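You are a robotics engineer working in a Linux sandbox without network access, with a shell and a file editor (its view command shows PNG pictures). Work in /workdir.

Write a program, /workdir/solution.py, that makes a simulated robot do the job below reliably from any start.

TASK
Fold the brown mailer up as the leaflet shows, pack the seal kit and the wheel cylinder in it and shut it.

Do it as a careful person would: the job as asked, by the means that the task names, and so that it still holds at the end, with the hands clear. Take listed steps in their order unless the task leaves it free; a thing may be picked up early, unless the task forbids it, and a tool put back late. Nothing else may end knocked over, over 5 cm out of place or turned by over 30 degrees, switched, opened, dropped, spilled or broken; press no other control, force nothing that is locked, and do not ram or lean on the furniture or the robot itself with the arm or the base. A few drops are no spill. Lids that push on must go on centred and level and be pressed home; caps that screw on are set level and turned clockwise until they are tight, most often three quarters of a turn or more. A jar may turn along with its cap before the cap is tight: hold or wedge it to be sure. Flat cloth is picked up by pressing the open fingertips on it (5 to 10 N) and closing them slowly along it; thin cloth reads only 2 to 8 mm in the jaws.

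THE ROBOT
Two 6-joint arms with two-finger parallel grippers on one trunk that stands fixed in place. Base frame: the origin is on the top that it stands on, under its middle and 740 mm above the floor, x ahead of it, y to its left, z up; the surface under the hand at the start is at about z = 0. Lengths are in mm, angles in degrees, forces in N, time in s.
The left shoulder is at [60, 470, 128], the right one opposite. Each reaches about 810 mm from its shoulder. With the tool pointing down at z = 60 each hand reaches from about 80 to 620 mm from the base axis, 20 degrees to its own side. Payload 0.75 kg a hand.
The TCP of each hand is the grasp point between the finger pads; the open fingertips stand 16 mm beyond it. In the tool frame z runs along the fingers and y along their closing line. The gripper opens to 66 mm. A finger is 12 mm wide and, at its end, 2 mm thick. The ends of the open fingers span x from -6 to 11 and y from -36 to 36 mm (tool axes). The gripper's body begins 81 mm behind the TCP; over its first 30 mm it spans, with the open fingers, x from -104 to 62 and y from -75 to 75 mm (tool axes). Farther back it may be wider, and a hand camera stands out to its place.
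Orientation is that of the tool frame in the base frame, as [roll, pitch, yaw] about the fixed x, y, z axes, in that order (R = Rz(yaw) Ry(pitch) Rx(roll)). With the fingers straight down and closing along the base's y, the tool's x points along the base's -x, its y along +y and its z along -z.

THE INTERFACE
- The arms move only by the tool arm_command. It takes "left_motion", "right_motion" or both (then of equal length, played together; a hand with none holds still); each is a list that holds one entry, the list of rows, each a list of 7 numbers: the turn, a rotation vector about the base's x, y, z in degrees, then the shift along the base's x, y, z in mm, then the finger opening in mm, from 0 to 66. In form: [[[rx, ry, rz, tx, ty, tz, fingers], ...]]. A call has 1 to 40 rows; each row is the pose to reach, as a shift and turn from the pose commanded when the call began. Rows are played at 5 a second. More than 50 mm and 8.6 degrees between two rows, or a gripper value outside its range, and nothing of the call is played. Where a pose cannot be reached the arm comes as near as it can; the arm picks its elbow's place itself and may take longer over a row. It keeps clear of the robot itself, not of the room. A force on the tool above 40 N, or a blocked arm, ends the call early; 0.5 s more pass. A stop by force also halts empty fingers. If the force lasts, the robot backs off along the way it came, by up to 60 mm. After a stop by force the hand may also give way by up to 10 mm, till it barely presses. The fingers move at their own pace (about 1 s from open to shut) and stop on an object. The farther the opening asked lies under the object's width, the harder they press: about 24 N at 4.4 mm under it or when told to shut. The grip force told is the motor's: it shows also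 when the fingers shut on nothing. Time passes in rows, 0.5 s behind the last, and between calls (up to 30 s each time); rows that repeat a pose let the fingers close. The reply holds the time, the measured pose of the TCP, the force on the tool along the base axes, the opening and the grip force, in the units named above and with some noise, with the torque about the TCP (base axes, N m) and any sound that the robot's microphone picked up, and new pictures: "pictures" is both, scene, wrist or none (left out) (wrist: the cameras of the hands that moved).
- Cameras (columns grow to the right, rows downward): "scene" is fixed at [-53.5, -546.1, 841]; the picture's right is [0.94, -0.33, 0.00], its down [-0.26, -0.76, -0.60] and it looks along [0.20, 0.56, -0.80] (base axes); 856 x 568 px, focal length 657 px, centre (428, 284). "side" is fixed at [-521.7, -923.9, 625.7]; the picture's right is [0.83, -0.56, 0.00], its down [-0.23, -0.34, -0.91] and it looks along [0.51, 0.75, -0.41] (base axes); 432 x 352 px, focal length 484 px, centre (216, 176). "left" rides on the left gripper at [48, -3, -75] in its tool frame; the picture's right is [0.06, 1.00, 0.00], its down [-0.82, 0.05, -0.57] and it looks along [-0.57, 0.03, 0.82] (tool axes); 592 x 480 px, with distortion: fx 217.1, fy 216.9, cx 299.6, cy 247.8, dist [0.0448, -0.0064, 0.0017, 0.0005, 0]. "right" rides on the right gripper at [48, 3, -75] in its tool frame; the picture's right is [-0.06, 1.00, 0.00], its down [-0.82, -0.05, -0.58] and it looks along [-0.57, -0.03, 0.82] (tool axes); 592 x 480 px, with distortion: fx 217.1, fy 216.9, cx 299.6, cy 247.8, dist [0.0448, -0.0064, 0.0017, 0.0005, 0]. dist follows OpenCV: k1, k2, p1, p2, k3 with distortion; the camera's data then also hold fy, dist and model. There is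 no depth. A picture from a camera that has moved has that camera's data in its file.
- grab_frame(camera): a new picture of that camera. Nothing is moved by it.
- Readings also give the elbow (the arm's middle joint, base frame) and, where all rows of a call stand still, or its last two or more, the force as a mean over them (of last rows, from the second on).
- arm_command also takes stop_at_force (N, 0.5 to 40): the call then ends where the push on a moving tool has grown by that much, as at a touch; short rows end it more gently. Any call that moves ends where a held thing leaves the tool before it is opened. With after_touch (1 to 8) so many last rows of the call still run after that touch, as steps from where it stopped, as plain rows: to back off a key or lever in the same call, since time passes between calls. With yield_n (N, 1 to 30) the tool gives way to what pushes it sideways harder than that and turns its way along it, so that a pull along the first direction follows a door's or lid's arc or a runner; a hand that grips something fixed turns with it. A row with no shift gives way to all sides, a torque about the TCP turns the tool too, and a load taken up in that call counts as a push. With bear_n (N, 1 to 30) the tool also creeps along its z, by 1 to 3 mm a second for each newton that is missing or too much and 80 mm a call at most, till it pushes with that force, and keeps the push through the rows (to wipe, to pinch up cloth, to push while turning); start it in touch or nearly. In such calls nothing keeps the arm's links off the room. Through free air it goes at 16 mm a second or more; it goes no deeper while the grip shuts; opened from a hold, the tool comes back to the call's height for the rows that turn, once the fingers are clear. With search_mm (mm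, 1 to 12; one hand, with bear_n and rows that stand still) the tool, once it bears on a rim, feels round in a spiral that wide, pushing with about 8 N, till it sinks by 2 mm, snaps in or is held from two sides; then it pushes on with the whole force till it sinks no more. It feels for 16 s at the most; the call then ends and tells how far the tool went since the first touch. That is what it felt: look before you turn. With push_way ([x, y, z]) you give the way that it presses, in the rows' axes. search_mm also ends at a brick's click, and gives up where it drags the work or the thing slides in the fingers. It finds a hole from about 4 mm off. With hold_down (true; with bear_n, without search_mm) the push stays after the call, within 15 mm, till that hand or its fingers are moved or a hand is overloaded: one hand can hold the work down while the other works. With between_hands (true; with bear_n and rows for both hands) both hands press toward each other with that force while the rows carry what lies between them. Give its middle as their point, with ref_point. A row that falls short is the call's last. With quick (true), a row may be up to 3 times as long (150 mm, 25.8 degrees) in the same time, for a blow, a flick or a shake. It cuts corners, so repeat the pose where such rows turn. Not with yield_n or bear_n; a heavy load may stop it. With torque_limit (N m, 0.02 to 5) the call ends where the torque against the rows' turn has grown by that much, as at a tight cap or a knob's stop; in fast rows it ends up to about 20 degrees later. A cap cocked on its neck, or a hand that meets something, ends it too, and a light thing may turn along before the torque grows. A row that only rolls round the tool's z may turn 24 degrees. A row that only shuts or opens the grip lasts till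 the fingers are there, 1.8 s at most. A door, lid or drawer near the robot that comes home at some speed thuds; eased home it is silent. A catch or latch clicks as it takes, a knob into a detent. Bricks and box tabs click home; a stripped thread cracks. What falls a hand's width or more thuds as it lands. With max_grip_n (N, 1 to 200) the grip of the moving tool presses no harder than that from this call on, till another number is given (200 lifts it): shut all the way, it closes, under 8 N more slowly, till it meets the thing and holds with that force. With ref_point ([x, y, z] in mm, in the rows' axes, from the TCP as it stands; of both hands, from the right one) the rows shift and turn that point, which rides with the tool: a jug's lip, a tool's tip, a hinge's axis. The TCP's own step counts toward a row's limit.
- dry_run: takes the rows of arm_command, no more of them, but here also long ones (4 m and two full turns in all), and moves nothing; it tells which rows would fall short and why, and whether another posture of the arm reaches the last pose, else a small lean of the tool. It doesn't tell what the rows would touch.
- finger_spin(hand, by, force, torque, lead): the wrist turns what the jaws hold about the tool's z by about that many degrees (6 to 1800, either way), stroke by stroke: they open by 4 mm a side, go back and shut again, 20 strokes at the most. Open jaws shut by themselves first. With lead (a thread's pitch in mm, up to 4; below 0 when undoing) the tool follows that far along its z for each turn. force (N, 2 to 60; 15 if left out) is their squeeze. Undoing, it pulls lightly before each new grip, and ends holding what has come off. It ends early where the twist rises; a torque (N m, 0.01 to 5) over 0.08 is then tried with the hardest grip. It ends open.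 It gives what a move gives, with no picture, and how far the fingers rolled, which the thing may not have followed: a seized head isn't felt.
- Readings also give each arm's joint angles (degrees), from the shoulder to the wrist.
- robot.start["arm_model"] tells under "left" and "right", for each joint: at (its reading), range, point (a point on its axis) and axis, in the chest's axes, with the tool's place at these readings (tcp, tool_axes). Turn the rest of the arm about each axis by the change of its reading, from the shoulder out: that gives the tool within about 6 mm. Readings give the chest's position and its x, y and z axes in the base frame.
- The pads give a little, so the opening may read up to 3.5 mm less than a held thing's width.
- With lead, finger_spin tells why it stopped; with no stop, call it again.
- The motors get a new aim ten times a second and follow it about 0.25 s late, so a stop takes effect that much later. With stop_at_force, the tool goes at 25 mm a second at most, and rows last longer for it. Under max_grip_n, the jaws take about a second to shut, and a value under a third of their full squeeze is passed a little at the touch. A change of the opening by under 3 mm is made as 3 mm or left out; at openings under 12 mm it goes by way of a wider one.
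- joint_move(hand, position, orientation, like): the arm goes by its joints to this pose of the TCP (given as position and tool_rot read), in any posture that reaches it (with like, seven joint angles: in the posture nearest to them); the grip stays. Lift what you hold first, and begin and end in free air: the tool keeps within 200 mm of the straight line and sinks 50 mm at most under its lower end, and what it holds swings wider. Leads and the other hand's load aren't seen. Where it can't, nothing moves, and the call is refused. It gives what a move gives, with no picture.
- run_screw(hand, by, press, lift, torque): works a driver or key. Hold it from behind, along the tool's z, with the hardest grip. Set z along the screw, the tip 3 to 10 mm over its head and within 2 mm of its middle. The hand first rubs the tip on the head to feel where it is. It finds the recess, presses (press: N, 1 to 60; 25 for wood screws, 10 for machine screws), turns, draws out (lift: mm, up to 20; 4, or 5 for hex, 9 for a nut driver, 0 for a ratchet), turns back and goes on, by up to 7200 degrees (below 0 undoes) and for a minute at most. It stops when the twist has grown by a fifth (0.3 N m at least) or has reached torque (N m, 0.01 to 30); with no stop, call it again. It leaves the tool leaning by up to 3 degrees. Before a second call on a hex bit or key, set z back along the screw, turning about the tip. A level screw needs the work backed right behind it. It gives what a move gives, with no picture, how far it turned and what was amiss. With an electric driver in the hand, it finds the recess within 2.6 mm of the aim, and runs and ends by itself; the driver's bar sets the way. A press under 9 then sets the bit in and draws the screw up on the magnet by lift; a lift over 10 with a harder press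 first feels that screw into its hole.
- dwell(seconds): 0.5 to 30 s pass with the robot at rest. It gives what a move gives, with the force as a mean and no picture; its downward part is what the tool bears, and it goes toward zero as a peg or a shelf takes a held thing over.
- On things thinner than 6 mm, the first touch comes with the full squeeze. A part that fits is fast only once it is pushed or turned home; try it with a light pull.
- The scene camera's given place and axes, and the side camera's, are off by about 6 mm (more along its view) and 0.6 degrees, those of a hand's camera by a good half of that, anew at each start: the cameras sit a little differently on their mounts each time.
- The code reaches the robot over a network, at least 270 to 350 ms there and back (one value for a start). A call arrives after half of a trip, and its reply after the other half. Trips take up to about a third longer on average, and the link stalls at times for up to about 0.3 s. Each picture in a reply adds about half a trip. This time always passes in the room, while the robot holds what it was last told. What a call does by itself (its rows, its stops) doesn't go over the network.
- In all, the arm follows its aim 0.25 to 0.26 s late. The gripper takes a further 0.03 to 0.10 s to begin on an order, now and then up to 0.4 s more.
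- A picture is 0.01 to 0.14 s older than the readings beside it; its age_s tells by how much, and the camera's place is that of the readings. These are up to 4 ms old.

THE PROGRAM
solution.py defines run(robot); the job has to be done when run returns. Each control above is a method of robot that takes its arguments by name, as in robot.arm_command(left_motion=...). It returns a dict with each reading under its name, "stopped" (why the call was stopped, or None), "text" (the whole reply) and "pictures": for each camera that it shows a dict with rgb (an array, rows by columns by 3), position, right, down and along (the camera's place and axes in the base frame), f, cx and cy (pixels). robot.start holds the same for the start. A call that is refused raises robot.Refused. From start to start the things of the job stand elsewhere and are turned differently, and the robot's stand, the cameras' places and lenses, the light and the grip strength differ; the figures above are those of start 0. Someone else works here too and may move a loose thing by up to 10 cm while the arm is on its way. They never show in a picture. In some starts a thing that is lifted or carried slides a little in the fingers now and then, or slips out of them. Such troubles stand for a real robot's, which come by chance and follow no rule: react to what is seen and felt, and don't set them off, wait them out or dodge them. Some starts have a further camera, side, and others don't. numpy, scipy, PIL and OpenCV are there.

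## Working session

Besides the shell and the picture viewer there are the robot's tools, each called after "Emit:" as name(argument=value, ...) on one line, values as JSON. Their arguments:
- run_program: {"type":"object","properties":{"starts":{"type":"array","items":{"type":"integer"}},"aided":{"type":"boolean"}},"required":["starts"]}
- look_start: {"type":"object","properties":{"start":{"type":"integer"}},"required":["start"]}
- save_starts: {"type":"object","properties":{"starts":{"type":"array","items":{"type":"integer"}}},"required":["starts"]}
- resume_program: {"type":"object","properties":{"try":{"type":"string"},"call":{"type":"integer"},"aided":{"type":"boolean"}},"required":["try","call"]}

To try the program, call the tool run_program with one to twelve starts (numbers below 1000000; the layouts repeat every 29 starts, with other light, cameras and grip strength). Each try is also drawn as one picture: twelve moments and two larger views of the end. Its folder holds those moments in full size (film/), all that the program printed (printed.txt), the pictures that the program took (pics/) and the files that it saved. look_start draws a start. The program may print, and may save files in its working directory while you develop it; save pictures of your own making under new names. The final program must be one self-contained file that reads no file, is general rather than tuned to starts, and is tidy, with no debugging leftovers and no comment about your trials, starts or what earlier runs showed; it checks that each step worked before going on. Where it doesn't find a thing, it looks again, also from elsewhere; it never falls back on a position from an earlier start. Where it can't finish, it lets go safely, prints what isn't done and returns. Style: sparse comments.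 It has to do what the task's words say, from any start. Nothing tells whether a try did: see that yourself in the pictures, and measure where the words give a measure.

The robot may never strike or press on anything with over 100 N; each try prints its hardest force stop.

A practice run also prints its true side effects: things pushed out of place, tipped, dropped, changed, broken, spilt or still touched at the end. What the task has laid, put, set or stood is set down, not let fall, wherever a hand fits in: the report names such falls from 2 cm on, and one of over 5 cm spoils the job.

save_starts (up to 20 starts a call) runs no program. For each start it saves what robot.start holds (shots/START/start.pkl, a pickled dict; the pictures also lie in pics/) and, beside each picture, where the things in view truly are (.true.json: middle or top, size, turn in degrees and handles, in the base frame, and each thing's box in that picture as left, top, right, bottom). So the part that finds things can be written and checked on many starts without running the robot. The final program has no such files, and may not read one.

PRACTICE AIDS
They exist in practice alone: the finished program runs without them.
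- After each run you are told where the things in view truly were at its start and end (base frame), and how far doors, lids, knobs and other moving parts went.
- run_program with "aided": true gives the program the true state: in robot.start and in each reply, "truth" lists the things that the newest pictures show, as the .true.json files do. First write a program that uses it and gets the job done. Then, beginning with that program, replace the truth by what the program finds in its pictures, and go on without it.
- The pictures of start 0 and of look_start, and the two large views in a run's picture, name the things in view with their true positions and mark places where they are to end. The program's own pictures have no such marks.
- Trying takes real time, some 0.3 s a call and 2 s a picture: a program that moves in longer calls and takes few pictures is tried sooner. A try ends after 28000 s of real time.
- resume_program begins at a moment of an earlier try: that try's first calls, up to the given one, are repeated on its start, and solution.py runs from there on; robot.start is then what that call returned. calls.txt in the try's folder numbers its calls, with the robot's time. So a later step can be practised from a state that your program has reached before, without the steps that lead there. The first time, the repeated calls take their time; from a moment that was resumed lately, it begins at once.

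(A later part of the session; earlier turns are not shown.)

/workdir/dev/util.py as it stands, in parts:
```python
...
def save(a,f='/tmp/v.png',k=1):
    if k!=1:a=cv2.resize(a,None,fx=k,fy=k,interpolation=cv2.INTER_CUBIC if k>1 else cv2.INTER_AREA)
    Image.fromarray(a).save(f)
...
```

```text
truly, at the end (base frame, mm): brown mailer middle [272.0, 58.0, 2.0], turned -92.0 degrees; seal kit middle [275.0, 33.0, 11.0], turned 178.0 degrees; brown mailer inside top [276.0, 58.0, 3.0], turned -92.0 degrees; wheel cylinder middle [280.0, 96.0, 16.0], turned 179.0 degrees; brown mailer left wall top middle [275.0, 143.0, 67.0], turned to 90.9 degrees (shut 90.0, open 0.0); brown mailer lid middle [272.0, 58.0, 64.0], turned to 91.4 degrees (shut 90.0, open 0.0); brown mailer left lid wing middle [276.0, 133.0, 41.0], turned to 94.6 degrees (shut 90.0, open 0.0); brown mailer left front ear middle [246.0, 144.0, 33.0], turned to 89.4 degrees (shut 90.0, open 0.0); brown mailer left inner wall middle [275.0, 139.0, 35.0], turned to 88.5 degrees (shut 90.0, open 0.0); brown mailer left outer wall middle [275.0, 146.0, 34.0], turned to 89.6 degrees (shut 90.0, open 0.0); brown mailer front wall middle [220.0, 60.0, 34.0], turned to 89.2 degrees (shut 90.0, open 0.0); brown mailer tuck flap middle [223.0, 59.0, 33.0], turned to 88.2 degrees (shut 90.0, open 0.0); brown mailer right wall top middle [269.0, -27.0, 66.0], turned to 91.2 degrees (shut 90.0, open 0.0); brown mailer back wall middle [323.0, 56.0, 34.0], turned to 91.2 degrees (shut 90.0, open 0.0); brown mailer right outer wall middle [269.0, -31.0, 34.0], turned to 89.6 degrees (shut 90.0, open 0.0); blue shorts middle [345.0, -374.0, 33.0], its own corners (two of the hem, then the upper outer ends) [[337.0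, -426.0, 1.0], [454.0, -421.0, 1.0], [468.0, -313.0, 3.0], [319.0, -286.0, 3.0]], the middle of its top edge [424.0, -358.0, 1.0], 18% lying open
truly, parts that move: brown mailer tuck flap turns from 90 (shut) to 0 (open) degrees: -0 at the start, -0 to 131.8 on the way, 88.2 at the end; brown mailer lid turns from 90 (shut) to 0 (open) degrees: -0 at the start, -31.7 to 91.5 on the way, 91.4 at the end; brown mailer left lid wing turns from 90 (shut) to 0 (open) degrees: 0 at the start, -0.8 to 172 on the way, 94.6 at the end; brown mailer back wall turns from 90 (shut) to 0 (open) degrees: -0 at the start, -0.1 to 163.1 on the way, 91.2 at the end; brown mailer left back ear turns from 90 (shut) to 0 (open) degrees: 0 at the start, -77.1 to 164.2 on the way, 89.4 at the end; brown mailer right lid wing turns from 90 (shut) to 0 (open) degrees: 0 at the start, -11.1 to 172 on the way, 94.1 at the end; brown mailer right back ear turns from 90 (shut) to 0 (open) degrees: 0 at the start, -77.1 to 162.3 on the way, 89.5 at the end; brown mailer left outer wall turns from 90 (shut) to 0 (open) degrees: -0 at the start, -0.1 to 90.4 on the way, 89.6 at the end

start 317: the program ran to its end; ended at 1266 s after 811 calls; force stops 1, the hardest at 40 N; side effects: none; picture: runs/099_start317/film.png
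truly, at the start (base frame, mm): brown mailer middle [97.0, 204.0, 2.0], turned -127.0 degrees; seal kit middle [144.0, -224.0, 20.0], turned -104.0 degrees; brown mailer inside top [101.0, 201.0, 3.0], turned -127.0 degrees; wheel cylinder middle [51.0, -201.0, 25.0], turned -104.0 degrees; brown mailer tuck flap middle [293.0, 56.0, 2.0], turned to -0.0 degrees (shut 90.0, open 0.0); brown mailer lid middle [230.0, 103.0, 2.0], turned to -0.0 degrees (shut 90.0, open 0.0); brown mailer right lid wing middle [169.0, 23.0, 2.0], turned to 0.0 degrees (shut 90.0, open 0.0); brown mailer left lid wing middle [291.0, 184.0, 2.0], turned to 0.0 degrees (shut 90.0, open 0.0); brown mailer back wall middle [164.0, 153.0, 2.0], turned to -0.0 degrees (shut 90.0, open 0.0); brown mailer right back ear middle [98.0, 68.0, 2.0], turned to 0.0 degrees (shut 90.0, open 0.0); brown mailer left inner wall middle [213.0, 357.0, 2.0], turned to -0.0 degrees (shut 90.0, open 0.0); brown mailer left back ear middle [228.0, 240.0, 2.0], turned to 0.0 degrees (shut 90.0, open 0.0); brown mailer left wall top middle [192.0, 329.0, 2.0], turned to -0.0 degrees (shut 90.0, open 0.0); box leaflet middle [553.0, 147.0, 133.0], turned -72.0 degrees; brown mailer left outer wall middle [171.0, 300.0, 2.0], turned to -0.0 degrees (shut 90.0, open 0.0); brown mailer right outer wall middle [24.0, 107.0, 2.0], turned to -0.0 degrees (shut 90.0, open 0.0)
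truly, at the end (base frame, mm): brown mailer middle [271.0, 60.0, 2.0], turned -90.0 degrees; seal kit middle [275.0, 36.0, 11.0], turned 0.0 degrees; brown mailer inside top [275.0, 60.0, 3.0], turned -90.0 degrees; wheel cylinder middle [276.0, 90.0, 16.0], turned 2.0 degrees; brown mailer left wall top middle [272.0, 145.0, 67.0], turned to 90.4 degrees (shut 90.0, open 0.0); brown mailer lid middle [272.0, 60.0, 64.0], turned to 91.5 degrees (shut 90.0, open 0.0); goods board middle [101.0, -213.0, 6.0], turned -104.0 degrees; brown mailer left lid wing middle [273.0, 135.0, 41.0], turned to 94.4 degrees (shut 90.0, open 0.0); brown mailer left front ear middle [242.0, 145.0, 33.0], turned to 89.4 degrees (shut 90.0, open 0.0); brown mailer left inner wall middle [272.0, 141.0, 35.0], turned to 89.0 degrees (shut 90.0, open 0.0); brown mailer right wall top middle [271.0, -26.0, 66.0], turned to 91.6 degrees (shut 90.0, open 0.0); brown mailer left outer wall middle [272.0, 148.0, 34.0], turned to 89.6 degrees (shut 90.0, open 0.0); brown mailer front wall middle [219.0, 60.0, 34.0], turned to 89.2 degrees (shut 90.0, open 0.0); brown mailer tuck flap middle [222.0, 60.0, 33.0], turned to 88.1 degrees (shut 90.0, open 0.0); brown mailer left back ear middle [300.0, 145.0, 32.0], turned to 89.5 degrees (shut 90.0, open 0.0); blue shorts middle [345.0, -374.0, 33.0], its own corners (two of the hem, then the upper outer ends) [[337.0, -426.0, 1.0], [454.0, -421.0, 1.0], [468.0, -313.0, 3.0], [319.0, -286.0, 3.0]], the middle of its top edge [424.0, -358.0, 1.0], 18% lying open
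truly, parts that move: brown mailer tuck flap turns from 90 (shut) to 0 (open) degrees: -0 at the start, -0 to 134.2 on the way, 88.1 at the end; brown mailer lid turns from 90 (shut) to 0 (open) degrees: -0 at the start, -31.5 to 91.5 on the way, 91.5 at the end; brown mailer right lid wing turns from 90 (shut) to 0 (open) degrees: 0 at the start, -11.5 to 172 on the way, 93.9 at the end; brown mailer left lid wing turns from 90 (shut) to 0 (open) degrees: 0 at the start, -0.6 to 172 on the way, 94.4 at the end; brown mailer back wall turns from 90 (shut) to 0 (open) degrees: -0 at the start, -0.1 to 162.8 on the way, 91.2 at the end; brown mailer right back ear turns from 90 (shut) to 0 (open) degrees: 0 at the start, -76.3 to 161.9 on the way, 89.4 at the end; brown mailer left inner wall turns from 90 (shut) to 0 (open) degrees: -0 at the start, -0 to 110.3 on the way, 89 at the end; brown mailer left back ear turns from 90 (shut) to 0 (open) degrees: 0 at the start, -76.3 to 161.1 on the way, 89.5 at the end

start 318: the program ran to its end; ended at 1411 s after 859 calls; force stops 0; side effects: none; picture: runs/099_start318/film.png
truly, at the start (base frame, mm): brown mailer middle [108.0, 179.0, 2.0], turned -87.0 degrees; seal kit middle [126.0, -186.0, 20.0], turned -17.0 degrees; brown mailer inside top [112.0, 179.0, 3.0], turned -87.0 degrees; wheel cylinder middle [98.0, -277.0, 25.0], turned -17.0 degrees; brown mailer tuck flap middle [353.0, 194.0, 2.0], turned to -0.0 degrees (shut 90.0, open 0.0); brown mailer lid middle [274.0, 189.0, 2.0], turned to -0.0 degrees (shut 90.0, open 0.0); brown mailer left lid wing middle [268.0, 290.0, 2.0], turned to 0.0 degrees (shut 90.0, open 0.0); box leaflet middle [540.0, 101.0, 133.0], turned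 -105.0 degrees; brown mailer right lid wing middle [280.0, 88.0, 2.0], turned to 0.0 degrees (shut 90.0, open 0.0); brown mailer back wall middle [192.0, 184.0, 2.0], turned to -0.0 degrees (shut 90.0, open 0.0); brown mailer left back ear middle [184.0, 291.0, 2.0], turned to 0.0 degrees (shut 90.0, open 0.0); brown mailer right back ear middle [197.0, 77.0, 2.0], turned to 0.0 degrees (shut 90.0, open 0.0); brown mailer right inner wall middle [120.0, -13.0, 2.0], turned to -0.0 degrees (shut 90.0, open 0.0); brown mailer right wall top middle [117.0, 22.0, 2.0], turned to -0.0 degrees (shut 90.0, open 0.0); brown mailer right outer wall middle [115.0, 58.0, 2.0], turned to -0.0 degrees (shut 90.0, open 0.0); brown mailer left outer wall middle [101.0, 300.0, 2.0], turned to -0.0 degrees (shut 90.0, open 0.0)
truly, at the end (base frame, mm): brown mailer middle [259.0, 65.0, 2.0], turned -89.0 degrees; seal kit middle [260.0, 44.0, 11.0], turned 2.0 degrees; brown mailer inside top [263.0, 65.0, 3.0], turned -89.0 degrees; wheel cylinder middle [265.0, 96.0, 16.0], turned 1.0 degrees; brown mailer left wall top middle [258.0, 150.0, 66.0], turned to 92.0 degrees (shut 90.0, open 0.0); brown mailer lid middle [260.0, 65.0, 64.0], turned to 91.5 degrees (shut 90.0, open 0.0); brown mailer left lid wing middle [260.0, 140.0, 40.0], turned to 93.9 degrees (shut 90.0, open 0.0); goods board middle [113.0, -228.0, 6.0], turned -17.0 degrees; brown mailer left front ear middle [229.0, 149.0, 33.0], turned to 89.4 degrees (shut 90.0, open 0.0); brown mailer left inner wall middle [258.0, 146.0, 35.0], turned to 87.4 degrees (shut 90.0, open 0.0); brown mailer left outer wall middle [258.0, 153.0, 34.0], turned to 89.6 degrees (shut 90.0, open 0.0); brown mailer front wall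 middle [207.0, 64.0, 34.0], turned to 89.2 degrees (shut 90.0, open 0.0); brown mailer tuck flap middle [210.0, 64.0, 33.0], turned to 88.1 degrees (shut 90.0, open 0.0); brown mailer right wall top middle [260.0, -21.0, 66.0], turned to 91.7 degrees (shut 90.0, open 0.0); brown mailer left back ear middle [286.0, 150.0, 32.0], turned to 89.5 degrees (shut 90.0, open 0.0); brown mailer back wall middle [310.0, 65.0, 34.0], turned to 91.2 degrees (shut 90.0, open 0.0)
truly, parts that move: brown mailer tuck flap turns from 90 (shut) to 0 (open) degrees: -0 at the start, -0 to 133.1 on the way, 88.1 at the end; brown mailer lid turns from 90 (shut) to 0 (open) degrees: -0 at the start, -32.3 to 91.5 on the way, 91.5 at the end; brown mailer left lid wing turns from 90 (shut) to 0 (open) degrees: 0 at the start, -1.2 to 172 on the way, 93.9 at the end; brown mailer right lid wing turns from 90 (shut) to 0 (open) degrees: 0 at the start, -12.6 to 172 on the way, 94.4 at the end; brown mailer back wall turns from 90 (shut) to 0 (open) degrees: -0 at the start, -0 to 163 on the way, 91.2 at the end; brown mailer left back ear turns from 90 (shut) to 0 (open) degrees: 0 at the start, -77 to 164.7 on the way, 89.5 at the end; brown mailer right back ear turns from 90 (shut) to 0 (open) degrees: 0 at the start, -77 to 163.1 on the way, 89.4 at the end; brown mailer right inner wall turns from 90 (shut) to 0 (open) degrees: -0 at the start, -0 to 109.3 on the way, 87.6 at the end

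start 319: the program ran to its end; ended at 1231 s after 785 calls; force stops 0; side effects: none; picture: runs/099_start319/film.png
truly, at the start (base frame, mm): brown mailer middle [159.0, 145.0, 2.0], turned -79.0 degrees; seal kit middle [77.0, -302.0, 20.0], turned 164.0 degrees; brown mailer inside top [163.0, 146.0, 3.0], turned -79.0 degrees; wheel cylinder middle [104.0, -210.0, 25.0], turned 164.0 degrees; brown mailer right lid wing middle [341.0, 77.0, 2.0], turned to 0.0 degrees (shut 90.0, open 0.0); brown mailer lid middle [322.0, 177.0, 2.0], turned to -0.0 degrees (shut 90.0, open 0.0); brown mailer right back ear middle [260.0, 55.0, 2.0], turned to 0.0 degrees (shut 90.0, open 0.0); brown mailer tuck flap middle [399.0, 191.0, 2.0], turned to -0.0 degrees (shut 90.0, open 0.0); brown mailer back wall middle [241.0, 161.0, 2.0], turned to -0.0 degrees (shut 90.0, open 0.0); box leaflet middle [577.0, 128.0, 133.0], turned -96.0 degrees; brown mailer right outer wall middle [182.0, 26.0, 2.0], turned to -0.0 degrees (shut 90.0, open 0.0); brown mailer left lid wing middle [303.0, 275.0, 2.0], turned to 0.0 degrees (shut 90.0, open 0.0); brown mailer right wall top middle [188.0, -9.0, 2.0], turned to -0.0 degrees (shut 90.0, open 0.0); brown mailer right inner wall middle [195.0, -43.0, 2.0], turned to -0.0 degrees (shut 90.0, open 0.0); brown mailer left back ear middle [219.0, 266.0, 2.0], turned to 0.0 degrees (shut 90.0, open 0.0); blue shorts middle [346.0, -374.0, 33.0], its own corners (two of the hem, then the upper outer ends) [[337.0, -426.0, 1.0], [454.0, -421.0, 1.0], [468.0, -313.0, 3.0], [319.0, -286.0, 3.0]], the middle of its top edge [424.0, -357.0, 1.0], 18% lying open
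truly, at the end (base frame, mm): brown mailer middle [271.0, 65.0, 2.0], turned -92.0 degrees; seal kit middle [271.0, 42.0, 11.0], turned 179.0 degrees; brown mailer inside top [275.0, 65.0, 3.0], turned -92.0 degrees; wheel cylinder middle [278.0, 106.0, 16.0], turned 180.0 degrees; brown mailer left wall top middle [274.0, 150.0, 66.0], turned to 91.7 degrees (shut 90.0, open 0.0); brown mailer lid middle [271.0, 65.0, 64.0], turned to 91.5 degrees (shut 90.0, open 0.0); brown mailer left lid wing middle [276.0, 140.0, 40.0], turned to 93.9 degrees (shut 90.0, open 0.0); brown mailer left front ear middle [245.0, 151.0, 33.0], turned to 89.4 degrees (shut 90.0, open 0.0); brown mailer left inner wall middle [274.0, 146.0, 35.0], turned to 87.7 degrees (shut 90.0, open 0.0); brown mailer left outer wall middle [274.0, 153.0, 34.0], turned to 89.6 degrees (shut 90.0, open 0.0); brown mailer front wall middle [219.0, 67.0, 34.0], turned to 89.2 degrees (shut 90.0, open 0.0); brown mailer tuck flap middle [222.0, 67.0, 33.0], turned to 88.1 degrees (shut 90.0, open 0.0); brown mailer left back ear middle [302.0, 149.0, 32.0], turned to 89.5 degrees (shut 90.0, open 0.0); goods board middle [90.0, -259.0, 6.0], turned 164.0 degrees; brown mailer right wall top middle [268.0, -20.0, 66.0], turned to 92.1 degrees (shut 90.0, open 0.0); brown mailer back wall middle [322.0, 63.0, 34.0], turned to 91.2 degrees (shut 90.0, open 0.0)
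truly, parts that move: brown mailer right lid wing turns from 90 (shut) to 0 (open) degrees: 0 at the start, -11.4 to 172 on the way, 94.3 at the end; brown mailer lid turns from 90 (shut) to 0 (open) degrees: -0 at the start, -31.5 to 91.5 on the way, 91.5 at the end; brown mailer right back ear turns from 90 (shut) to 0 (open) degrees: 0 at the start, -76.9 to 163.7 on the way, 89.4 at the end; brown mailer tuck flap turns from 90 (shut) to 0 (open) degrees: -0 at the start, -0 to 134.1 on the way, 88.1 at the end; brown mailer back wall turns from 90 (shut) to 0 (open) degrees: -0 at the start, -0.1 to 163 on the way, 91.2 at the end; brown mailer right outer wall turns from 90 (shut) to 0 (open) degrees: -0 at the start, -0.2 to 90.4 on the way, 89.6 at the end; brown mailer left lid wing turns from 90 (shut) to 0 (open) degrees: 0 at the start, -1.1 to 172 on the way, 93.9 at the end; brown mailer right wall top turns from 90 (shut) to 0 (open) degrees: -0 at the start, -0.4 to 99.1 on the way, 92.1 at the end

start 322: the program ran to its end; ended at 1379 s after 849 calls; force stops 0; side effects: none; picture: runs/099_start322/film.png
truly, at the start (base frame, mm): brown mailer middle [122.0, 178.0, 2.0], turned -113.0 degrees; seal kit middle [18.0, -189.0, 20.0], turned 84.0 degrees; brown mailer inside top [126.0, 176.0, 3.0], turned -113.0 degrees; wheel cylinder middle [114.0, -199.0, 25.0], turned 84.0 degrees; brown mailer tuck flap middle [348.0, 82.0, 2.0], turned to -0.0 degrees (shut 90.0, open 0.0); brown mailer right lid wing middle [236.0, 20.0, 2.0], turned to 0.0 degrees (shut 90.0, open 0.0); brown mailer lid middle [275.0, 113.0, 2.0], turned to -0.0 degrees (shut 90.0, open 0.0); brown mailer right back ear middle [156.0,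 46.0, 2.0], turned to 0.0 degrees (shut 90.0, open 0.0); box leaflet middle [534.0, 172.0, 133.0], turned -111.0 degrees; brown mailer back wall middle [200.0, 145.0, 2.0], turned to -0.0 degrees (shut 90.0, open 0.0); brown mailer left back ear middle [240.0, 244.0, 2.0], turned to 0.0 degrees (shut 90.0, open 0.0); brown mailer left lid wing middle [315.0, 205.0, 2.0], turned to 0.0 degrees (shut 90.0, open 0.0); brown mailer left wall top middle [184.0, 322.0, 2.0], turned to -0.0 degrees (shut 90.0, open 0.0); brown mailer left inner wall middle [197.0, 354.0, 2.0], turned to -0.0 degrees (shut 90.0, open 0.0); brown mailer left outer wall middle [170.0, 289.0, 2.0], turned to -0.0 degrees (shut 90.0, open 0.0); brown mailer right outer wall middle [75.0, 66.0, 2.0], turned to -0.0 degrees (shut 90.0, open 0.0)
truly, at the end (base frame, mm): brown mailer middle [276.0, 64.0, 2.0], turned -89.0 degrees; seal kit middle [279.0, 39.0, 11.0], turned 1.0 degrees; brown mailer inside top [280.0, 64.0, 3.0], turned -89.0 degrees; wheel cylinder middle [281.0, 105.0, 16.0], turned 180.0 degrees; brown mailer left wall top middle [274.0, 149.0, 66.0], turned to 91.2 degrees (shut 90.0, open 0.0); brown mailer lid middle [276.0, 64.0, 64.0], turned to 91.5 degrees (shut 90.0, open 0.0); brown mailer left lid wing middle [276.0, 139.0, 41.0], turned to 94.7 degrees (shut 90.0, open 0.0); brown mailer left front ear middle [245.0, 149.0, 33.0], turned to 89.4 degrees (shut 90.0, open 0.0); brown mailer left inner wall middle [274.0, 145.0, 35.0], turned to 88.2 degrees (shut 90.0, open 0.0); brown mailer front wall middle [224.0, 63.0, 34.0], turned to 89.2 degrees (shut 90.0, open 0.0); brown mailer tuck flap middle [227.0, 63.0, 33.0], turned to 88.1 degrees (shut 90.0,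 open 0.0); brown mailer left outer wall middle [274.0, 152.0, 34.0], turned to 89.6 degrees (shut 90.0, open 0.0); brown mailer right wall top middle [277.0, -21.0, 66.0], turned to 91.8 degrees (shut 90.0, open 0.0); brown mailer left back ear middle [302.0, 150.0, 32.0], turned to 89.5 degrees (shut 90.0, open 0.0); blue shorts middle [345.0, -374.0, 33.0], its own corners (two of the hem, then the upper outer ends) [[337.0, -426.0, 1.0], [454.0, -421.0, 1.0], [468.0, -313.0, 3.0], [319.0, -286.0, 3.0]], the middle of its top edge [424.0, -358.0, 1.0], 18% lying open; brown mailer back wall middle [326.0, 65.0, 34.0], turned to 91.2 degrees (shut 90.0, open 0.0)
truly, parts that move: brown mailer tuck flap turns from 90 (shut) to 0 (open) degrees: -0 at the start, -0 to 130.2 on the way, 88.1 at the end; brown mailer right lid wing turns from 90 (shut) to 0 (open) degrees: 0 at the start, -12.1 to 172 on the way, 94.3 at the end; brown mailer lid turns from 90 (shut) to 0 (open) degrees: -0 at the start, -31.5 to 91.5 on the way, 91.5 at the end; brown mailer right back ear turns from 90 (shut) to 0 (open) degrees: 0 at the start, -77.6 to 159.2 on the way, 89.4 at the end; brown mailer back wall turns from 90 (shut) to 0 (open) degrees: -0 at the start, -0.1 to 163.1 on the way, 91.2 at the end; brown mailer left back ear turns from 90 (shut) to 0 (open) degrees: 0 at the start, -77.6 to 162.5 on the way, 89.5 at the end; brown mailer left lid wing turns from 90 (shut) to 0 (open) degrees: 0 at the start, -1.2 to 172 on the way, 94.7 at the end; brown mailer left wall top turns from 90 (shut) to 0 (open) degrees: -0 at the start, -0.8 to 99.2 on the way, 91.2 at the end

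start 326: the program ran to its end; ended at 1315 s after 846 calls; force stops 1, the hardest at 40 N; side effects: none; picture: runs/099_start326/film.png
truly, at the start (base frame, mm): brown mailer middle [113.0, 189.0, 2.0], turned -106.0 degrees; seal kit middle [56.0, -274.0, 20.0], turned -164.0 degrees; brown mailer inside top [117.0, 188.0, 3.0], turned -106.0 degrees; wheel cylinder middle [29.0, -182.0, 25.0], turned -164.0 degrees; box leaflet middle [540.0, 3.0, 133.0], turned -82.0 degrees; brown mailer right lid wing middle [245.0, 46.0, 2.0], turned to 0.0 degrees (shut 90.0, open 0.0); brown mailer tuck flap middle [348.0, 121.0, 2.0], turned to -0.0 degrees (shut 90.0, open 0.0); brown mailer left lid wing middle [300.0, 240.0, 2.0], turned to 0.0 degrees (shut 90.0, open 0.0); brown mailer lid middle [273.0, 143.0, 2.0], turned to -0.0 degrees (shut 90.0, open 0.0); brown mailer right back ear middle [163.0, 63.0, 2.0], turned to 0.0 degrees (shut 90.0, open 0.0); brown mailer left back ear middle [222.0, 270.0, 2.0], turned to 0.0 degrees (shut 90.0, open 0.0); brown mailer back wall middle [194.0, 166.0, 2.0], turned to -0.0 degrees (shut 90.0, open 0.0); brown mailer left outer wall middle [146.0, 305.0, 2.0], turned to -0.0 degrees (shut 90.0, open 0.0); brown mailer left wall top middle [156.0, 340.0, 2.0], turned to -0.0 degrees (shut 90.0, open 0.0); brown mailer left inner wall middle [166.0, 373.0, 2.0], turned to -0.0 degrees (shut 90.0, open 0.0); brown mailer right wall top middle [70.0, 38.0, 2.0], turned to -0.0 degrees (shut 90.0, open 0.0)
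truly, at the end (base frame, mm): brown mailer middle [275.0, 63.0, 2.0], turned -91.0 degrees; seal kit middle [274.0, 40.0, 11.0], turned -1.0 degrees; brown mailer inside top [279.0, 63.0, 3.0], turned -91.0 degrees; wheel cylinder middle [279.0, 92.0, 16.0], turned -1.0 degrees; brown mailer left wall top middle [276.0, 148.0, 66.0], turned to 91.2 degrees (shut 90.0, open 0.0); brown mailer lid middle [275.0, 63.0, 64.0], turned to 91.4 degrees (shut 90.0, open 0.0); brown mailer left lid wing middle [277.0, 138.0, 41.0], turned to 94.3 degrees (shut 90.0, open 0.0); brown mailer left front ear middle [246.0, 148.0, 33.0], turned to 89.5 degrees (shut 90.0, open 0.0); brown mailer left inner wall middle [276.0, 144.0, 35.0], turned to 88.1 degrees (shut 90.0, open 0.0); brown mailer left outer wall middle [276.0, 151.0, 34.0], turned to 89.6 degrees (shut 90.0, open 0.0); brown mailer front wall middle [223.0, 63.0, 34.0], turned to 89.2 degrees (shut 90.0, open 0.0); brown mailer tuck flap middle [226.0, 63.0, 33.0], turned to 88.3 degrees (shut 90.0, open 0.0); brown mailer left back ear middle [304.0, 148.0, 32.0], turned to 89.5 degrees (shut 90.0, open 0.0); brown mailer right wall top middle [274.0, -22.0, 66.0], turned to 92.0 degrees (shut 90.0, open 0.0); blue shorts middle [295.0, -374.0, 33.0], its own corners (two of the hem, then the upper outer ends) [[287.0, -426.0, 1.0], [404.0, -421.0, 1.0], [418.0, -313.0, 3.0], [269.0, -286.0, 3.0]], the middle of its top edge [374.0, -358.0, 1.0], 18% lying open; brown mailer back wall middle [326.0, 62.0, 34.0], turned to 91.2 degrees (shut 90.0, open 0.0)
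truly, parts that move: brown mailer right lid wing turns from 90 (shut) to 0 (open) degrees: 0 at the start, -11.2 to 172 on the way, 94 at the end; brown mailer tuck flap turns from 90 (shut) to 0 (open) degrees: -0 at the start, -0 to 132.4 on the way, 88.3 at the end; brown mailer left lid wing turns from 90 (shut) to 0 (open) degrees: 0 at the start, -0.8 to 172 on the way, 94.3 at the end; brown mailer lid turns from 90 (shut) to 0 (open) degrees: -0 at the start, -32.1 to 91.5 on the way, 91.4 at the end; brown mailer right back ear turns from 90 (shut) to 0 (open) degrees: 0 at the start, -76.3 to 160.8 on the way, 89.4 at the end; brown mailer left back ear turns from 90 (shut) to 0 (open) degrees: 0 at the start, -76.3 to 166 on the way, 89.5 at the end; brown mailer back wall turns from 90 (shut) to 0 (open) degrees: -0 at the start, -0.1 to 162.9 on the way, 91.2 at the end; brown mailer left outer wall turns from 90 (shut) to 0 (open) degrees: -0 at the start, -0.1 to 90.4 on the way, 89.6 at the end

start 330: the program ran to its end; ended at 1243 s after 780 calls; force stops 0; side effects: none; picture: runs/099_start330/film.png
truly, at the start (base frame, mm): brown mailer middle [93.0, 199.0, 2.0], turned -61.0 degrees; seal kit middle [152.0, -196.0, 20.0], turned -101.0 degrees; brown mailer inside top [96.0, 201.0, 3.0], turned -61.0 degrees; wheel cylinder middle [58.0, -178.0, 25.0], turned -101.0 degrees; brown mailer right inner wall middle [186.0, 32.0, 2.0], turned to -0.0 degrees (shut 90.0, open 0.0); brown mailer right wall top middle [169.0, 62.0, 2.0], turned to -0.0 degrees (shut 90.0, open 0.0); brown mailer tuck flap middle [307.0, 318.0, 2.0], turned to -0.0 degrees (shut 90.0, open 0.0); box leaflet middle [493.0, 187.0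, 133.0], turned -108.0 degrees; brown mailer right back ear middle [217.0, 145.0, 2.0], turned to 0.0 degrees (shut 90.0, open 0.0); brown mailer right outer wall middle [151.0, 94.0, 2.0], turned to -0.0 degrees (shut 90.0, open 0.0); brown mailer right lid wing middle [287.0, 192.0, 2.0], turned to 0.0 degrees (shut 90.0, open 0.0); brown mailer right front ear middle [73.0, 65.0, 2.0], turned to -0.0 degrees (shut 90.0, open 0.0); brown mailer lid middle [238.0, 280.0, 2.0], turned to -0.0 degrees (shut 90.0, open 0.0); brown mailer left lid wing middle [189.0, 368.0, 2.0], turned to 0.0 degrees (shut 90.0, open 0.0); goods board middle [108.0, -187.0, 6.0], turned -101.0 degrees; brown mailer back wall middle [166.0, 240.0, 2.0], turned to -0.0 degrees (shut 90.0, open 0.0)
truly, at the end (base frame, mm): brown mailer middle [275.0, 48.0, 2.0], turned -92.0 degrees; seal kit middle [275.0, 26.0, 11.0], turned -2.0 degrees; brown mailer inside top [279.0, 48.0, 3.0], turned -92.0 degrees; wheel cylinder middle [283.0, 78.0, 16.0], turned -3.0 degrees; brown mailer left wall top middle [279.0, 134.0, 67.0], turned to 89.5 degrees (shut 90.0, open 0.0); brown mailer lid middle [275.0, 48.0, 64.0], turned to 91.4 degrees (shut 90.0, open 0.0); brown mailer left lid wing middle [280.0, 123.0, 41.0], turned to 94.4 degrees (shut 90.0, open 0.0); goods board middle [108.0, -187.0, 6.0], turned -101.0 degrees; blue shorts middle [295.0, -374.0, 33.0], its own corners (two of the hem, then the upper outer ends) [[287.0, -426.0, 1.0], [404.0, -421.0, 1.0], [418.0, -313.0, 3.0], [269.0, -286.0, 3.0]], the middle of its top edge [374.0, -358.0, 1.0], 18% lying open; brown mailer left front ear middle [249.0, 135.0, 33.0], turned to 89.4 degrees (shut 90.0, open 0.0); brown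 mailer left inner wall middle [278.0, 130.0, 35.0], turned to 89.8 degrees (shut 90.0, open 0.0); brown mailer left outer wall middle [279.0, 137.0, 34.0], turned to 89.6 degrees (shut 90.0, open 0.0); brown mailer front wall middle [223.0, 51.0, 34.0], turned to 89.2 degrees (shut 90.0, open 0.0); brown mailer tuck flap middle [226.0, 50.0, 33.0], turned to 88.2 degrees (shut 90.0, open 0.0); brown mailer right wall top middle [272.0, -37.0, 67.0], turned to 90.8 degrees (shut 90.0, open 0.0); brown mailer left back ear middle [307.0, 132.0, 32.0], turned to 89.5 degrees (shut 90.0, open 0.0)
truly, parts that move: brown mailer right inner wall turns from 90 (shut) to 0 (open) degrees: -0 at the start, -0 to 111.1 on the way, 88.3 at the end; brown mailer right wall top turns from 90 (shut) to 0 (open) degrees: -0 at the start, -0.9 to 98.5 on the way, 90.8 at the end; brown mailer tuck flap turns from 90 (shut) to 0 (open) degrees: -0 at the start, -0 to 134.2 on the way, 88.2 at the end; brown mailer right back ear turns from 90 (shut) to 0 (open) degrees: 0 at the start, -76.3 to 163.2 on the way, 89.4 at the end; brown mailer right outer wall turns from 90 (shut) to 0 (open) degrees: -0 at the start, -0.1 to 90.4 on the way, 89.6 at the end; brown mailer right lid wing turns from 90 (shut) to 0 (open) degrees: 0 at the start, -12.6 to 172 on the way, 94 at the end; brown mailer right front ear turns from 90 (shut) to 0 (open) degrees: -0 at the start, -77.6 to 157.7 on the way, 89.4 at the end; brown mailer lid turns from 90 (shut) to 0 (open) degrees: -0 at the start, -31.1 to 91.5 on the way, 91.4 at the end

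start 337: the program ran to its end; ended at 1243 s after 793 calls; force stops 0; side effects: none; picture: runs/099_start337/film.png
truly, at the start (base frame, mm): brown mailer middle [162.0, 111.0, 2.0], turned -93.0 degrees; seal kit middle [71.0, -216.0, 20.0], turned 14.0 degrees; brown mailer inside top [166.0, 111.0, 3.0], turned -93.0 degrees; wheel cylinder middle [94.0, -310.0, 25.0], turned 14.0 degrees; brown mailer right lid wing middle [323.0, 2.0, 2.0], turned to 0.0 degrees (shut 90.0, open 0.0); blue shorts middle [346.0, -374.0, 33.0], its own corners (two of the hem, then the upper outer ends) [[337.0, -426.0, 1.0], [454.0, -421.0, 1.0], [468.0, -313.0, 3.0], [319.0, -286.0, 3.0]], the middle of its top edge [424.0, -357.0, 1.0], 18% lying open; brown mailer right back ear middle [239.0, 0.0, 2.0], turned to 0.0 degrees (shut 90.0, open 0.0); brown mailer lid middle [328.0, 103.0, 2.0], turned to -0.0 degrees (shut 90.0, open 0.0); brown mailer back wall middle [246.0, 107.0, 2.0], turned to -0.0 degrees (shut 90.0, open 0.0); brown mailer right outer wall middle [156.0, -10.0, 2.0], turned to -0.0 degrees (shut 90.0, open 0.0); brown mailer tuck flap middle [407.0, 99.0, 2.0], turned to -0.0 degrees (shut 90.0, open 0.0); brown mailer right wall top middle [155.0, -46.0, 2.0], turned to -0.0 degrees (shut 90.0, open 0.0); brown mailer right inner wall middle [153.0, -81.0, 2.0], turned to -0.0 degrees (shut 90.0, open 0.0); brown mailer left lid wing middle [333.0, 204.0, 2.0], turned to 0.0 degrees (shut 90.0, open 0.0); brown mailer left back ear middle [250.0, 215.0, 2.0], turned to 0.0 degrees (shut 90.0, open 0.0); brown mailer right front ear middle [74.0, 8.0, 2.0], turned to -0.0 degrees (shut 90.0, open 0.0)
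truly, at the end (base frame, mm): brown mailer middle [275.0, 63.0, 2.0], turned -90.0 degrees; seal kit middle [278.0, 41.0, 11.0], turned -179.0 degrees; brown mailer inside top [279.0, 63.0, 3.0], turned -90.0 degrees; wheel cylinder middle [281.0, 104.0, 16.0], turned -177.0 degrees; brown mailer left wall top middle [274.0, 148.0, 67.0], turned to 90.8 degrees (shut 90.0, open 0.0); brown mailer lid middle [275.0, 63.0, 64.0], turned to 91.4 degrees (shut 90.0, open 0.0); brown mailer left lid wing middle [276.0, 138.0, 41.0], turned to 94.2 degrees (shut 90.0, open 0.0); brown mailer left inner wall middle [274.0, 144.0, 35.0], turned to 88.6 degrees (shut 90.0, open 0.0); brown mailer left outer wall middle [274.0, 151.0, 34.0], turned to 89.6 degrees (shut 90.0, open 0.0); brown mailer front wall middle [223.0, 63.0, 34.0], turned to 89.2 degrees (shut 90.0, open 0.0); brown mailer tuck flap middle [226.0, 63.0, 33.0], turned to 88.3 degrees (shut 90.0, open 0.0); brown mailer right wall top middle [275.0, -22.0, 66.0], turned to 92.6 degrees (shut 90.0, open 0.0); brown mailer left back ear middle [302.0, 148.0, 32.0], turned to 89.5 degrees (shut 90.0, open 0.0); goods board middle [82.0, -260.0, 6.0], turned 14.0 degrees; brown mailer back wall middle [325.0, 63.0, 34.0], turned to 91.2 degrees (shut 90.0, open 0.0); blue shorts middle [346.0, -374.0, 33.0], its own corners (two of the hem, then the upper outer ends) [[337.0, -426.0, 1.0], [454.0, -421.0, 1.0], [468.0, -313.0, 3.0], [319.0, -286.0, 3.0]], the middle of its top edge [424.0, -357.0, 1.0], 18% lying open
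truly, parts that move: brown mailer right lid wing turns from 90 (shut) to 0 (open) degrees: 0 at the start, -11.5 to 172 on the way, 94.1 at the end; brown mailer right back ear turns from 90 (shut) to 0 (open) degrees: 0 at the start, -75.8 to 162.1 on the way, 89.4 at the end; brown mailer lid turns from 90 (shut) to 0 (open) degrees: -0 at the start, -31.8 to 91.5 on the way, 91.4 at the end; brown mailer back wall turns from 90 (shut) to 0 (open) degrees: -0 at the start, -0 to 162.7 on the way, 91.2 at the end; brown mailer right outer wall turns from 90 (shut) to 0 (open) degrees: -0 at the start, -0.2 to 90.4 on the way, 89.6 at the end; brown mailer tuck flap turns from 90 (shut) to 0 (open) degrees: -0 at the start, -0 to 134.3 on the way, 88.3 at the end; brown mailer right wall top turns from 90 (shut) to 0 (open) degrees: -0 at the start, -0.2 to 98.2 on the way, 92.6 at the end; brown mailer right inner wall turns from 90 (shut) to 0 (open) degrees: -0 at the start, -0.1 to 109.8 on the way, 86.6 at the end

start 339: the program ran to its end; ended at 1566 s after 947 calls; force stops 0; side effects: none; picture: runs/099_start339/film.png
truly, at the start (base frame, mm): brown mailer middle [141.0, 150.0, 2.0], turned -98.0 degrees; seal kit middle [92.0, -315.0, 20.0], turned 158.0 degrees; brown mailer inside top [145.0, 150.0, 3.0], turned -98.0 degrees; wheel cylinder middle [127.0, -225.0, 25.0], turned 158.0 degrees; brown mailer lid middle [306.0, 129.0, 2.0], turned to -0.0 degrees (shut 90.0, open 0.0); brown mailer tuck flap middle [384.0, 118.0, 2.0], turned to -0.0 degrees (shut 90.0, open 0.0); brown mailer right lid wing middle [292.0, 29.0, 2.0], turned to 0.0 degrees (shut 90.0, open 0.0); brown mailer back wall middle [224.0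, 139.0, 2.0], turned to -0.0 degrees (shut 90.0, open 0.0); brown mailer left lid wing middle [319.0, 229.0, 2.0], turned to 0.0 degrees (shut 90.0, open 0.0); brown mailer right back ear middle [209.0, 33.0, 2.0], turned to 0.0 degrees (shut 90.0, open 0.0); box leaflet middle [582.0, 63.0, 133.0], turned -82.0 degrees; brown mailer left back ear middle [237.0, 246.0, 2.0], turned to 0.0 degrees (shut 90.0, open 0.0); brown mailer right outer wall middle [125.0, 31.0, 2.0], turned to -0.0 degrees (shut 90.0, open 0.0); brown mailer right wall top middle [120.0, -5.0, 2.0], turned to -0.0 degrees (shut 90.0, open 0.0); brown mailer left outer wall middle [157.0, 270.0, 2.0], turned to -0.0 degrees (shut 90.0, open 0.0); brown mailer right inner wall middle [116.0, -40.0, 2.0], turned to -0.0 degrees (shut 90.0, open 0.0)
truly, at the end (base frame, mm): brown mailer middle [277.0, 46.0, 2.0], turned -95.0 degrees; seal kit middle [281.0, 22.0, 11.0], turned 175.0 degrees; brown mailer inside top [281.0, 45.0, 3.0], turned -95.0 degrees; wheel cylinder middle [287.0, 86.0, 16.0], turned 177.0 degrees; brown mailer left wall top middle [284.0, 131.0, 66.0], turned to 91.8 degrees (shut 90.0, open 0.0); brown mailer lid middle [277.0, 46.0, 64.0], turned to 91.5 degrees (shut 90.0, open 0.0); goods board middle [108.0, -273.0, 6.0], turned 158.0 degrees; brown mailer left lid wing middle [285.0, 120.0, 41.0], turned to 94.7 degrees (shut 90.0, open 0.0); brown mailer left front ear middle [255.0, 133.0, 33.0], turned to 89.4 degrees (shut 90.0, open 0.0); brown mailer left inner wall middle [284.0, 127.0, 35.0], turned to 87.6 degrees (shut 90.0, open 0.0); brown mailer left outer wall middle [284.0, 134.0, 34.0], turned to 89.6 degrees (shut 90.0, open 0.0); brown mailer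 front wall middle [225.0, 50.0, 34.0], turned to 89.2 degrees (shut 90.0, open 0.0); brown mailer tuck flap middle [228.0, 50.0, 33.0], turned to 88.1 degrees (shut 90.0, open 0.0); brown mailer right wall top middle [270.0, -39.0, 67.0], turned to 90.2 degrees (shut 90.0, open 0.0); brown mailer left back ear middle [312.0, 128.0, 32.0], turned to 89.5 degrees (shut 90.0, open 0.0); brown mailer right outer wall middle [270.0, -43.0, 34.0], turned to 89.6 degrees (shut 90.0, open 0.0)
truly, parts that move: brown mailer lid turns from 90 (shut) to 0 (open) degrees: -0 at the start, -33.5 to 91.5 on the way, 91.5 at the end; brown mailer tuck flap turns from 90 (shut) to 0 (open) degrees: -0 at the start, -0 to 134 on the way, 88.1 at the end; brown mailer right lid wing turns from 90 (shut) to 0 (open) degrees: 0 at the start, -12 to 172 on the way, 94.5 at the end; brown mailer back wall turns from 90 (shut) to 0 (open) degrees: -0 at the start, -0.1 to 163.1 on the way, 91.2 at the end; brown mailer left lid wing turns from 90 (shut) to 0 (open) degrees: 0 at the start, -1.2 to 172 on the way, 94.7 at the end; brown mailer right back ear turns from 90 (shut) to 0 (open) degrees: 0 at the start, -77.3 to 165 on the way, 89.4 at the end; brown mailer left back ear turns from 90 (shut) to 0 (open) degrees: 0 at the start, -77.3 to 166.6 on the way, 89.5 at the end; brown mailer right outer wall turns from 90 (shut) to 0 (open) degrees: -0 at the start, -0.2 to 90.4 on the way, 89.6 at the end

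start 341: the program ran to its end; ended at 1305 s after 797 calls; force stops 0; side effects: none; picture: runs/099_start341/film.png
truly, at the start (base frame, mm): brown mailer middle [73.0, 192.0, 2.0], turned -69.0 degrees; seal kit middle [176.0, -163.0, 20.0], turned 109.0 degrees; brown mailer inside top [77.0, 193.0, 3.0], turned -69.0 degrees; wheel cylinder middle [266.0, -131.0, 25.0], turned 109.0 degrees; blue shorts middle [345.0, -374.0, 33.0], its own corners (two of the hem, then the upper outer ends) [[337.0, -426.0, 1.0], [454.0, -421.0, 1.0], [468.0, -313.0, 3.0], [319.0, -286.0, 3.0]], the middle of its top edge [424.0, -358.0, 1.0], 18% lying open; brown mailer tuck flap middle [302.0, 280.0, 2.0], turned to -0.0 degrees (shut 90.0, open 0.0); brown mailer left lid wing middle [192.0, 346.0, 2.0], turned to 0.0 degrees (shut 90.0, open 0.0); brown mailer lid middle [229.0, 252.0, 2.0], turned to -0.0 degrees (shut 90.0, open 0.0); goods board middle [218.0, -148.0, 6.0], turned 109.0 degrees; brown mailer left back ear middle [112.0, 322.0, 2.0], turned to 0.0 degrees (shut 90.0, open 0.0); brown mailer right lid wing middle [265.0, 158.0, 2.0], turned to 0.0 degrees (shut 90.0, open 0.0); brown mailer back wall middle [152.0, 222.0, 2.0], turned to -0.0 degrees (shut 90.0, open 0.0)
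truly, at the end (base frame, mm): brown mailer middle [276.0, 60.0, 2.0], turned -88.0 degrees; seal kit middle [278.0, 36.0, 11.0], turned -178.0 degrees; brown mailer inside top [280.0, 61.0, 3.0], turned -88.0 degrees; wheel cylinder middle [281.0, 105.0, 16.0], turned -178.0 degrees; goods board middle [218.0, -148.0, 6.0], turned 110.0 degrees; brown mailer left wall top middle [274.0, 146.0, 66.0], turned to 91.1 degrees (shut 90.0, open 0.0); brown mailer lid middle [277.0, 60.0, 64.0], turned to 91.5 degrees (shut 90.0, open 0.0); brown mailer left lid wing middle [276.0, 136.0, 41.0], turned to 94.3 degrees (shut 90.0, open 0.0); brown mailer left front ear middle [244.0, 145.0, 33.0], turned to 89.4 degrees (shut 90.0, open 0.0); brown mailer right wall top middle [279.0, -25.0, 66.0], turned to 91.4 degrees (shut 90.0, open 0.0); brown mailer left inner wall middle [274.0, 142.0, 35.0], turned to 88.3 degrees (shut 90.0, open 0.0); brown mailer left outer wall middle [274.0, 149.0, 34.0], turned to 89.6 degrees (shut 90.0, open 0.0); brown mailer front wall middle [224.0, 59.0, 34.0], turned to 89.2 degrees (shut 90.0, open 0.0); brown mailer tuck flap middle [227.0, 59.0, 33.0], turned to 88.1 degrees (shut 90.0, open 0.0); blue shorts middle [345.0, -374.0, 33.0], its own corners (two of the hem, then the upper outer ends) [[337.0, -426.0, 1.0], [454.0, -421.0, 1.0], [468.0, -313.0, 3.0], [319.0, -286.0, 3.0]], the middle of its top edge [424.0, -358.0, 1.0], 18% lying open; brown mailer left back ear middle [302.0, 146.0, 32.0], turned to 89.5 degrees (shut 90.0, open 0.0)
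truly, parts that move: brown mailer tuck flap turns from 90 (shut) to 0 (open) degrees: -0 at the start, -0 to 134.4 on the way, 88.1 at the end; brown mailer left lid wing turns from 90 (shut) to 0 (open) degrees: 0 at the start, -1 to 172 on the way, 94.3 at the end; brown mailer lid turns from 90 (shut) to 0 (open) degrees: -0 at the start, -31.1 to 91.5 on the way, 91.5 at the end; brown mailer left back ear turns from 90 (shut) to 0 (open) degrees: 0 at the start, -78.2 to 162 on the way, 89.5 at the end; brown mailer right lid wing turns from 90 (shut) to 0 (open) degrees: 0 at the start, -12.8 to 172 on the way, 94.2 at the end; brown mailer back wall turns from 90 (shut) to 0 (open) degrees: -0 at the start, -0.1 to 163.3 on the way, 91.2 at the end; brown mailer right inner wall turns from 90 (shut) to 0 (open) degrees: -0 at the start, -0 to 109.5 on the way, 87.9 at the end; brown mailer right back ear turns from 90 (shut) to 0 (open) degrees: 0 at the start, -78.2 to 162.5 on the way, 89.4 at the end
```

```bash
cd /workdir; cat runs/099*/printed.txt | head; cmp solution.py runs/099_start314/solution.py && echo same; for d in runs/099_start*; do echo -n "$(basename $d): "; python3 - $d <<'EOF'
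import sys,glob,os
f=sorted(glob.glob(sys.argv[1]+'/pics/*.png'),key=lambda p:int(os.path.basename(p).split('_')[0]));n=[(int(os.path.basename(p).split('_')[0]),os.path.basename(p).split('_')[1][:-4]) for p in f]
S={a for a,b in n if b=='scene'};solo=[a for a,b in n if b=='right' and a>450 and not({a-2,a-3}&S)]
print(len(solo),solo,'looks',len(S))
EOF
done; python3 - <<'EOF'
from PIL import Image, ImageDraw
import glob
ds=sorted(glob.glob('/workdir/runs/099_start*'));W,H=400,266
im=Image.new('RGB',(W*4,H*3))
for i,d in enumerate(ds):
    a=Image.open(sorted(glob.glob(d+'/film/*.png'))[-1]).convert('RGB').resize((W,H));ImageDraw.Draw(a).text((4,4),d[-3:],fill=(255,255,0));im.paste(a,((i%4)*W,(i//4)*H))
im.save('/tmp/v.png')
EOF
```

```text
same
099_start314: 10 [660, 663, 665, 690, 705, 708, 711, 713, 738, 752] looks 78
099_start315: 11 [648, 651, 653, 678, 694, 697, 700, 703, 705, 731, 744] looks 77
099_start316: 11 [704, 707, 710, 712, 739, 753, 756, 759, 761, 786, 801] looks 81
099_start317: 10 [621, 624, 626, 651, 666, 669, 672, 674, 698, 711] looks 72
099_start318: 11 [665, 668, 670, 697, 709, 712, 715, 718, 720, 745, 759] looks 76
099_start319: 11 [594, 597, 600, 602, 625, 639, 642, 645, 647, 672, 685] looks 68
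099_start322: 10 [660, 663, 665, 689, 702, 705, 708, 710, 736, 751] looks 75
099_start326: 11 [653, 656, 659, 661, 685, 700, 703, 706, 708, 734, 748] looks 78
099_start330: 10 [591, 594, 596, 621, 637, 640, 643, 645, 669, 683] looks 66
099_start337: 11 [599, 602, 604, 629, 644, 647, 650, 653, 655, 680, 694] looks 69
099_start339: 11 [757, 760, 763, 765, 785, 801, 804, 807, 809, 832, 844] looks 85
099_start341: 10 [602, 605, 607, 634, 650, 653, 656, 658, 681, 697] looks 70
```

View /tmp/v.png

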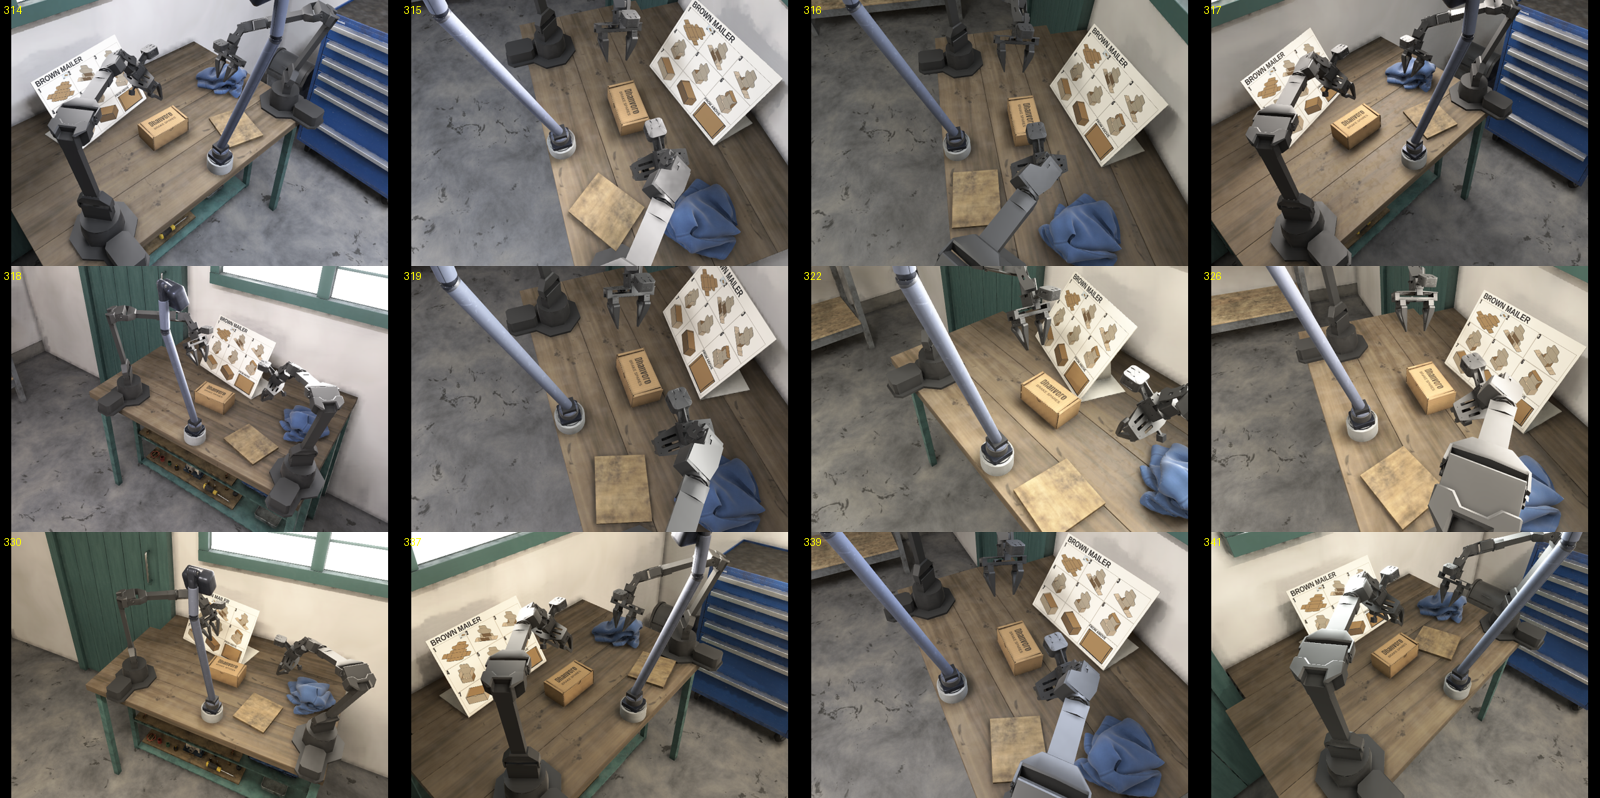

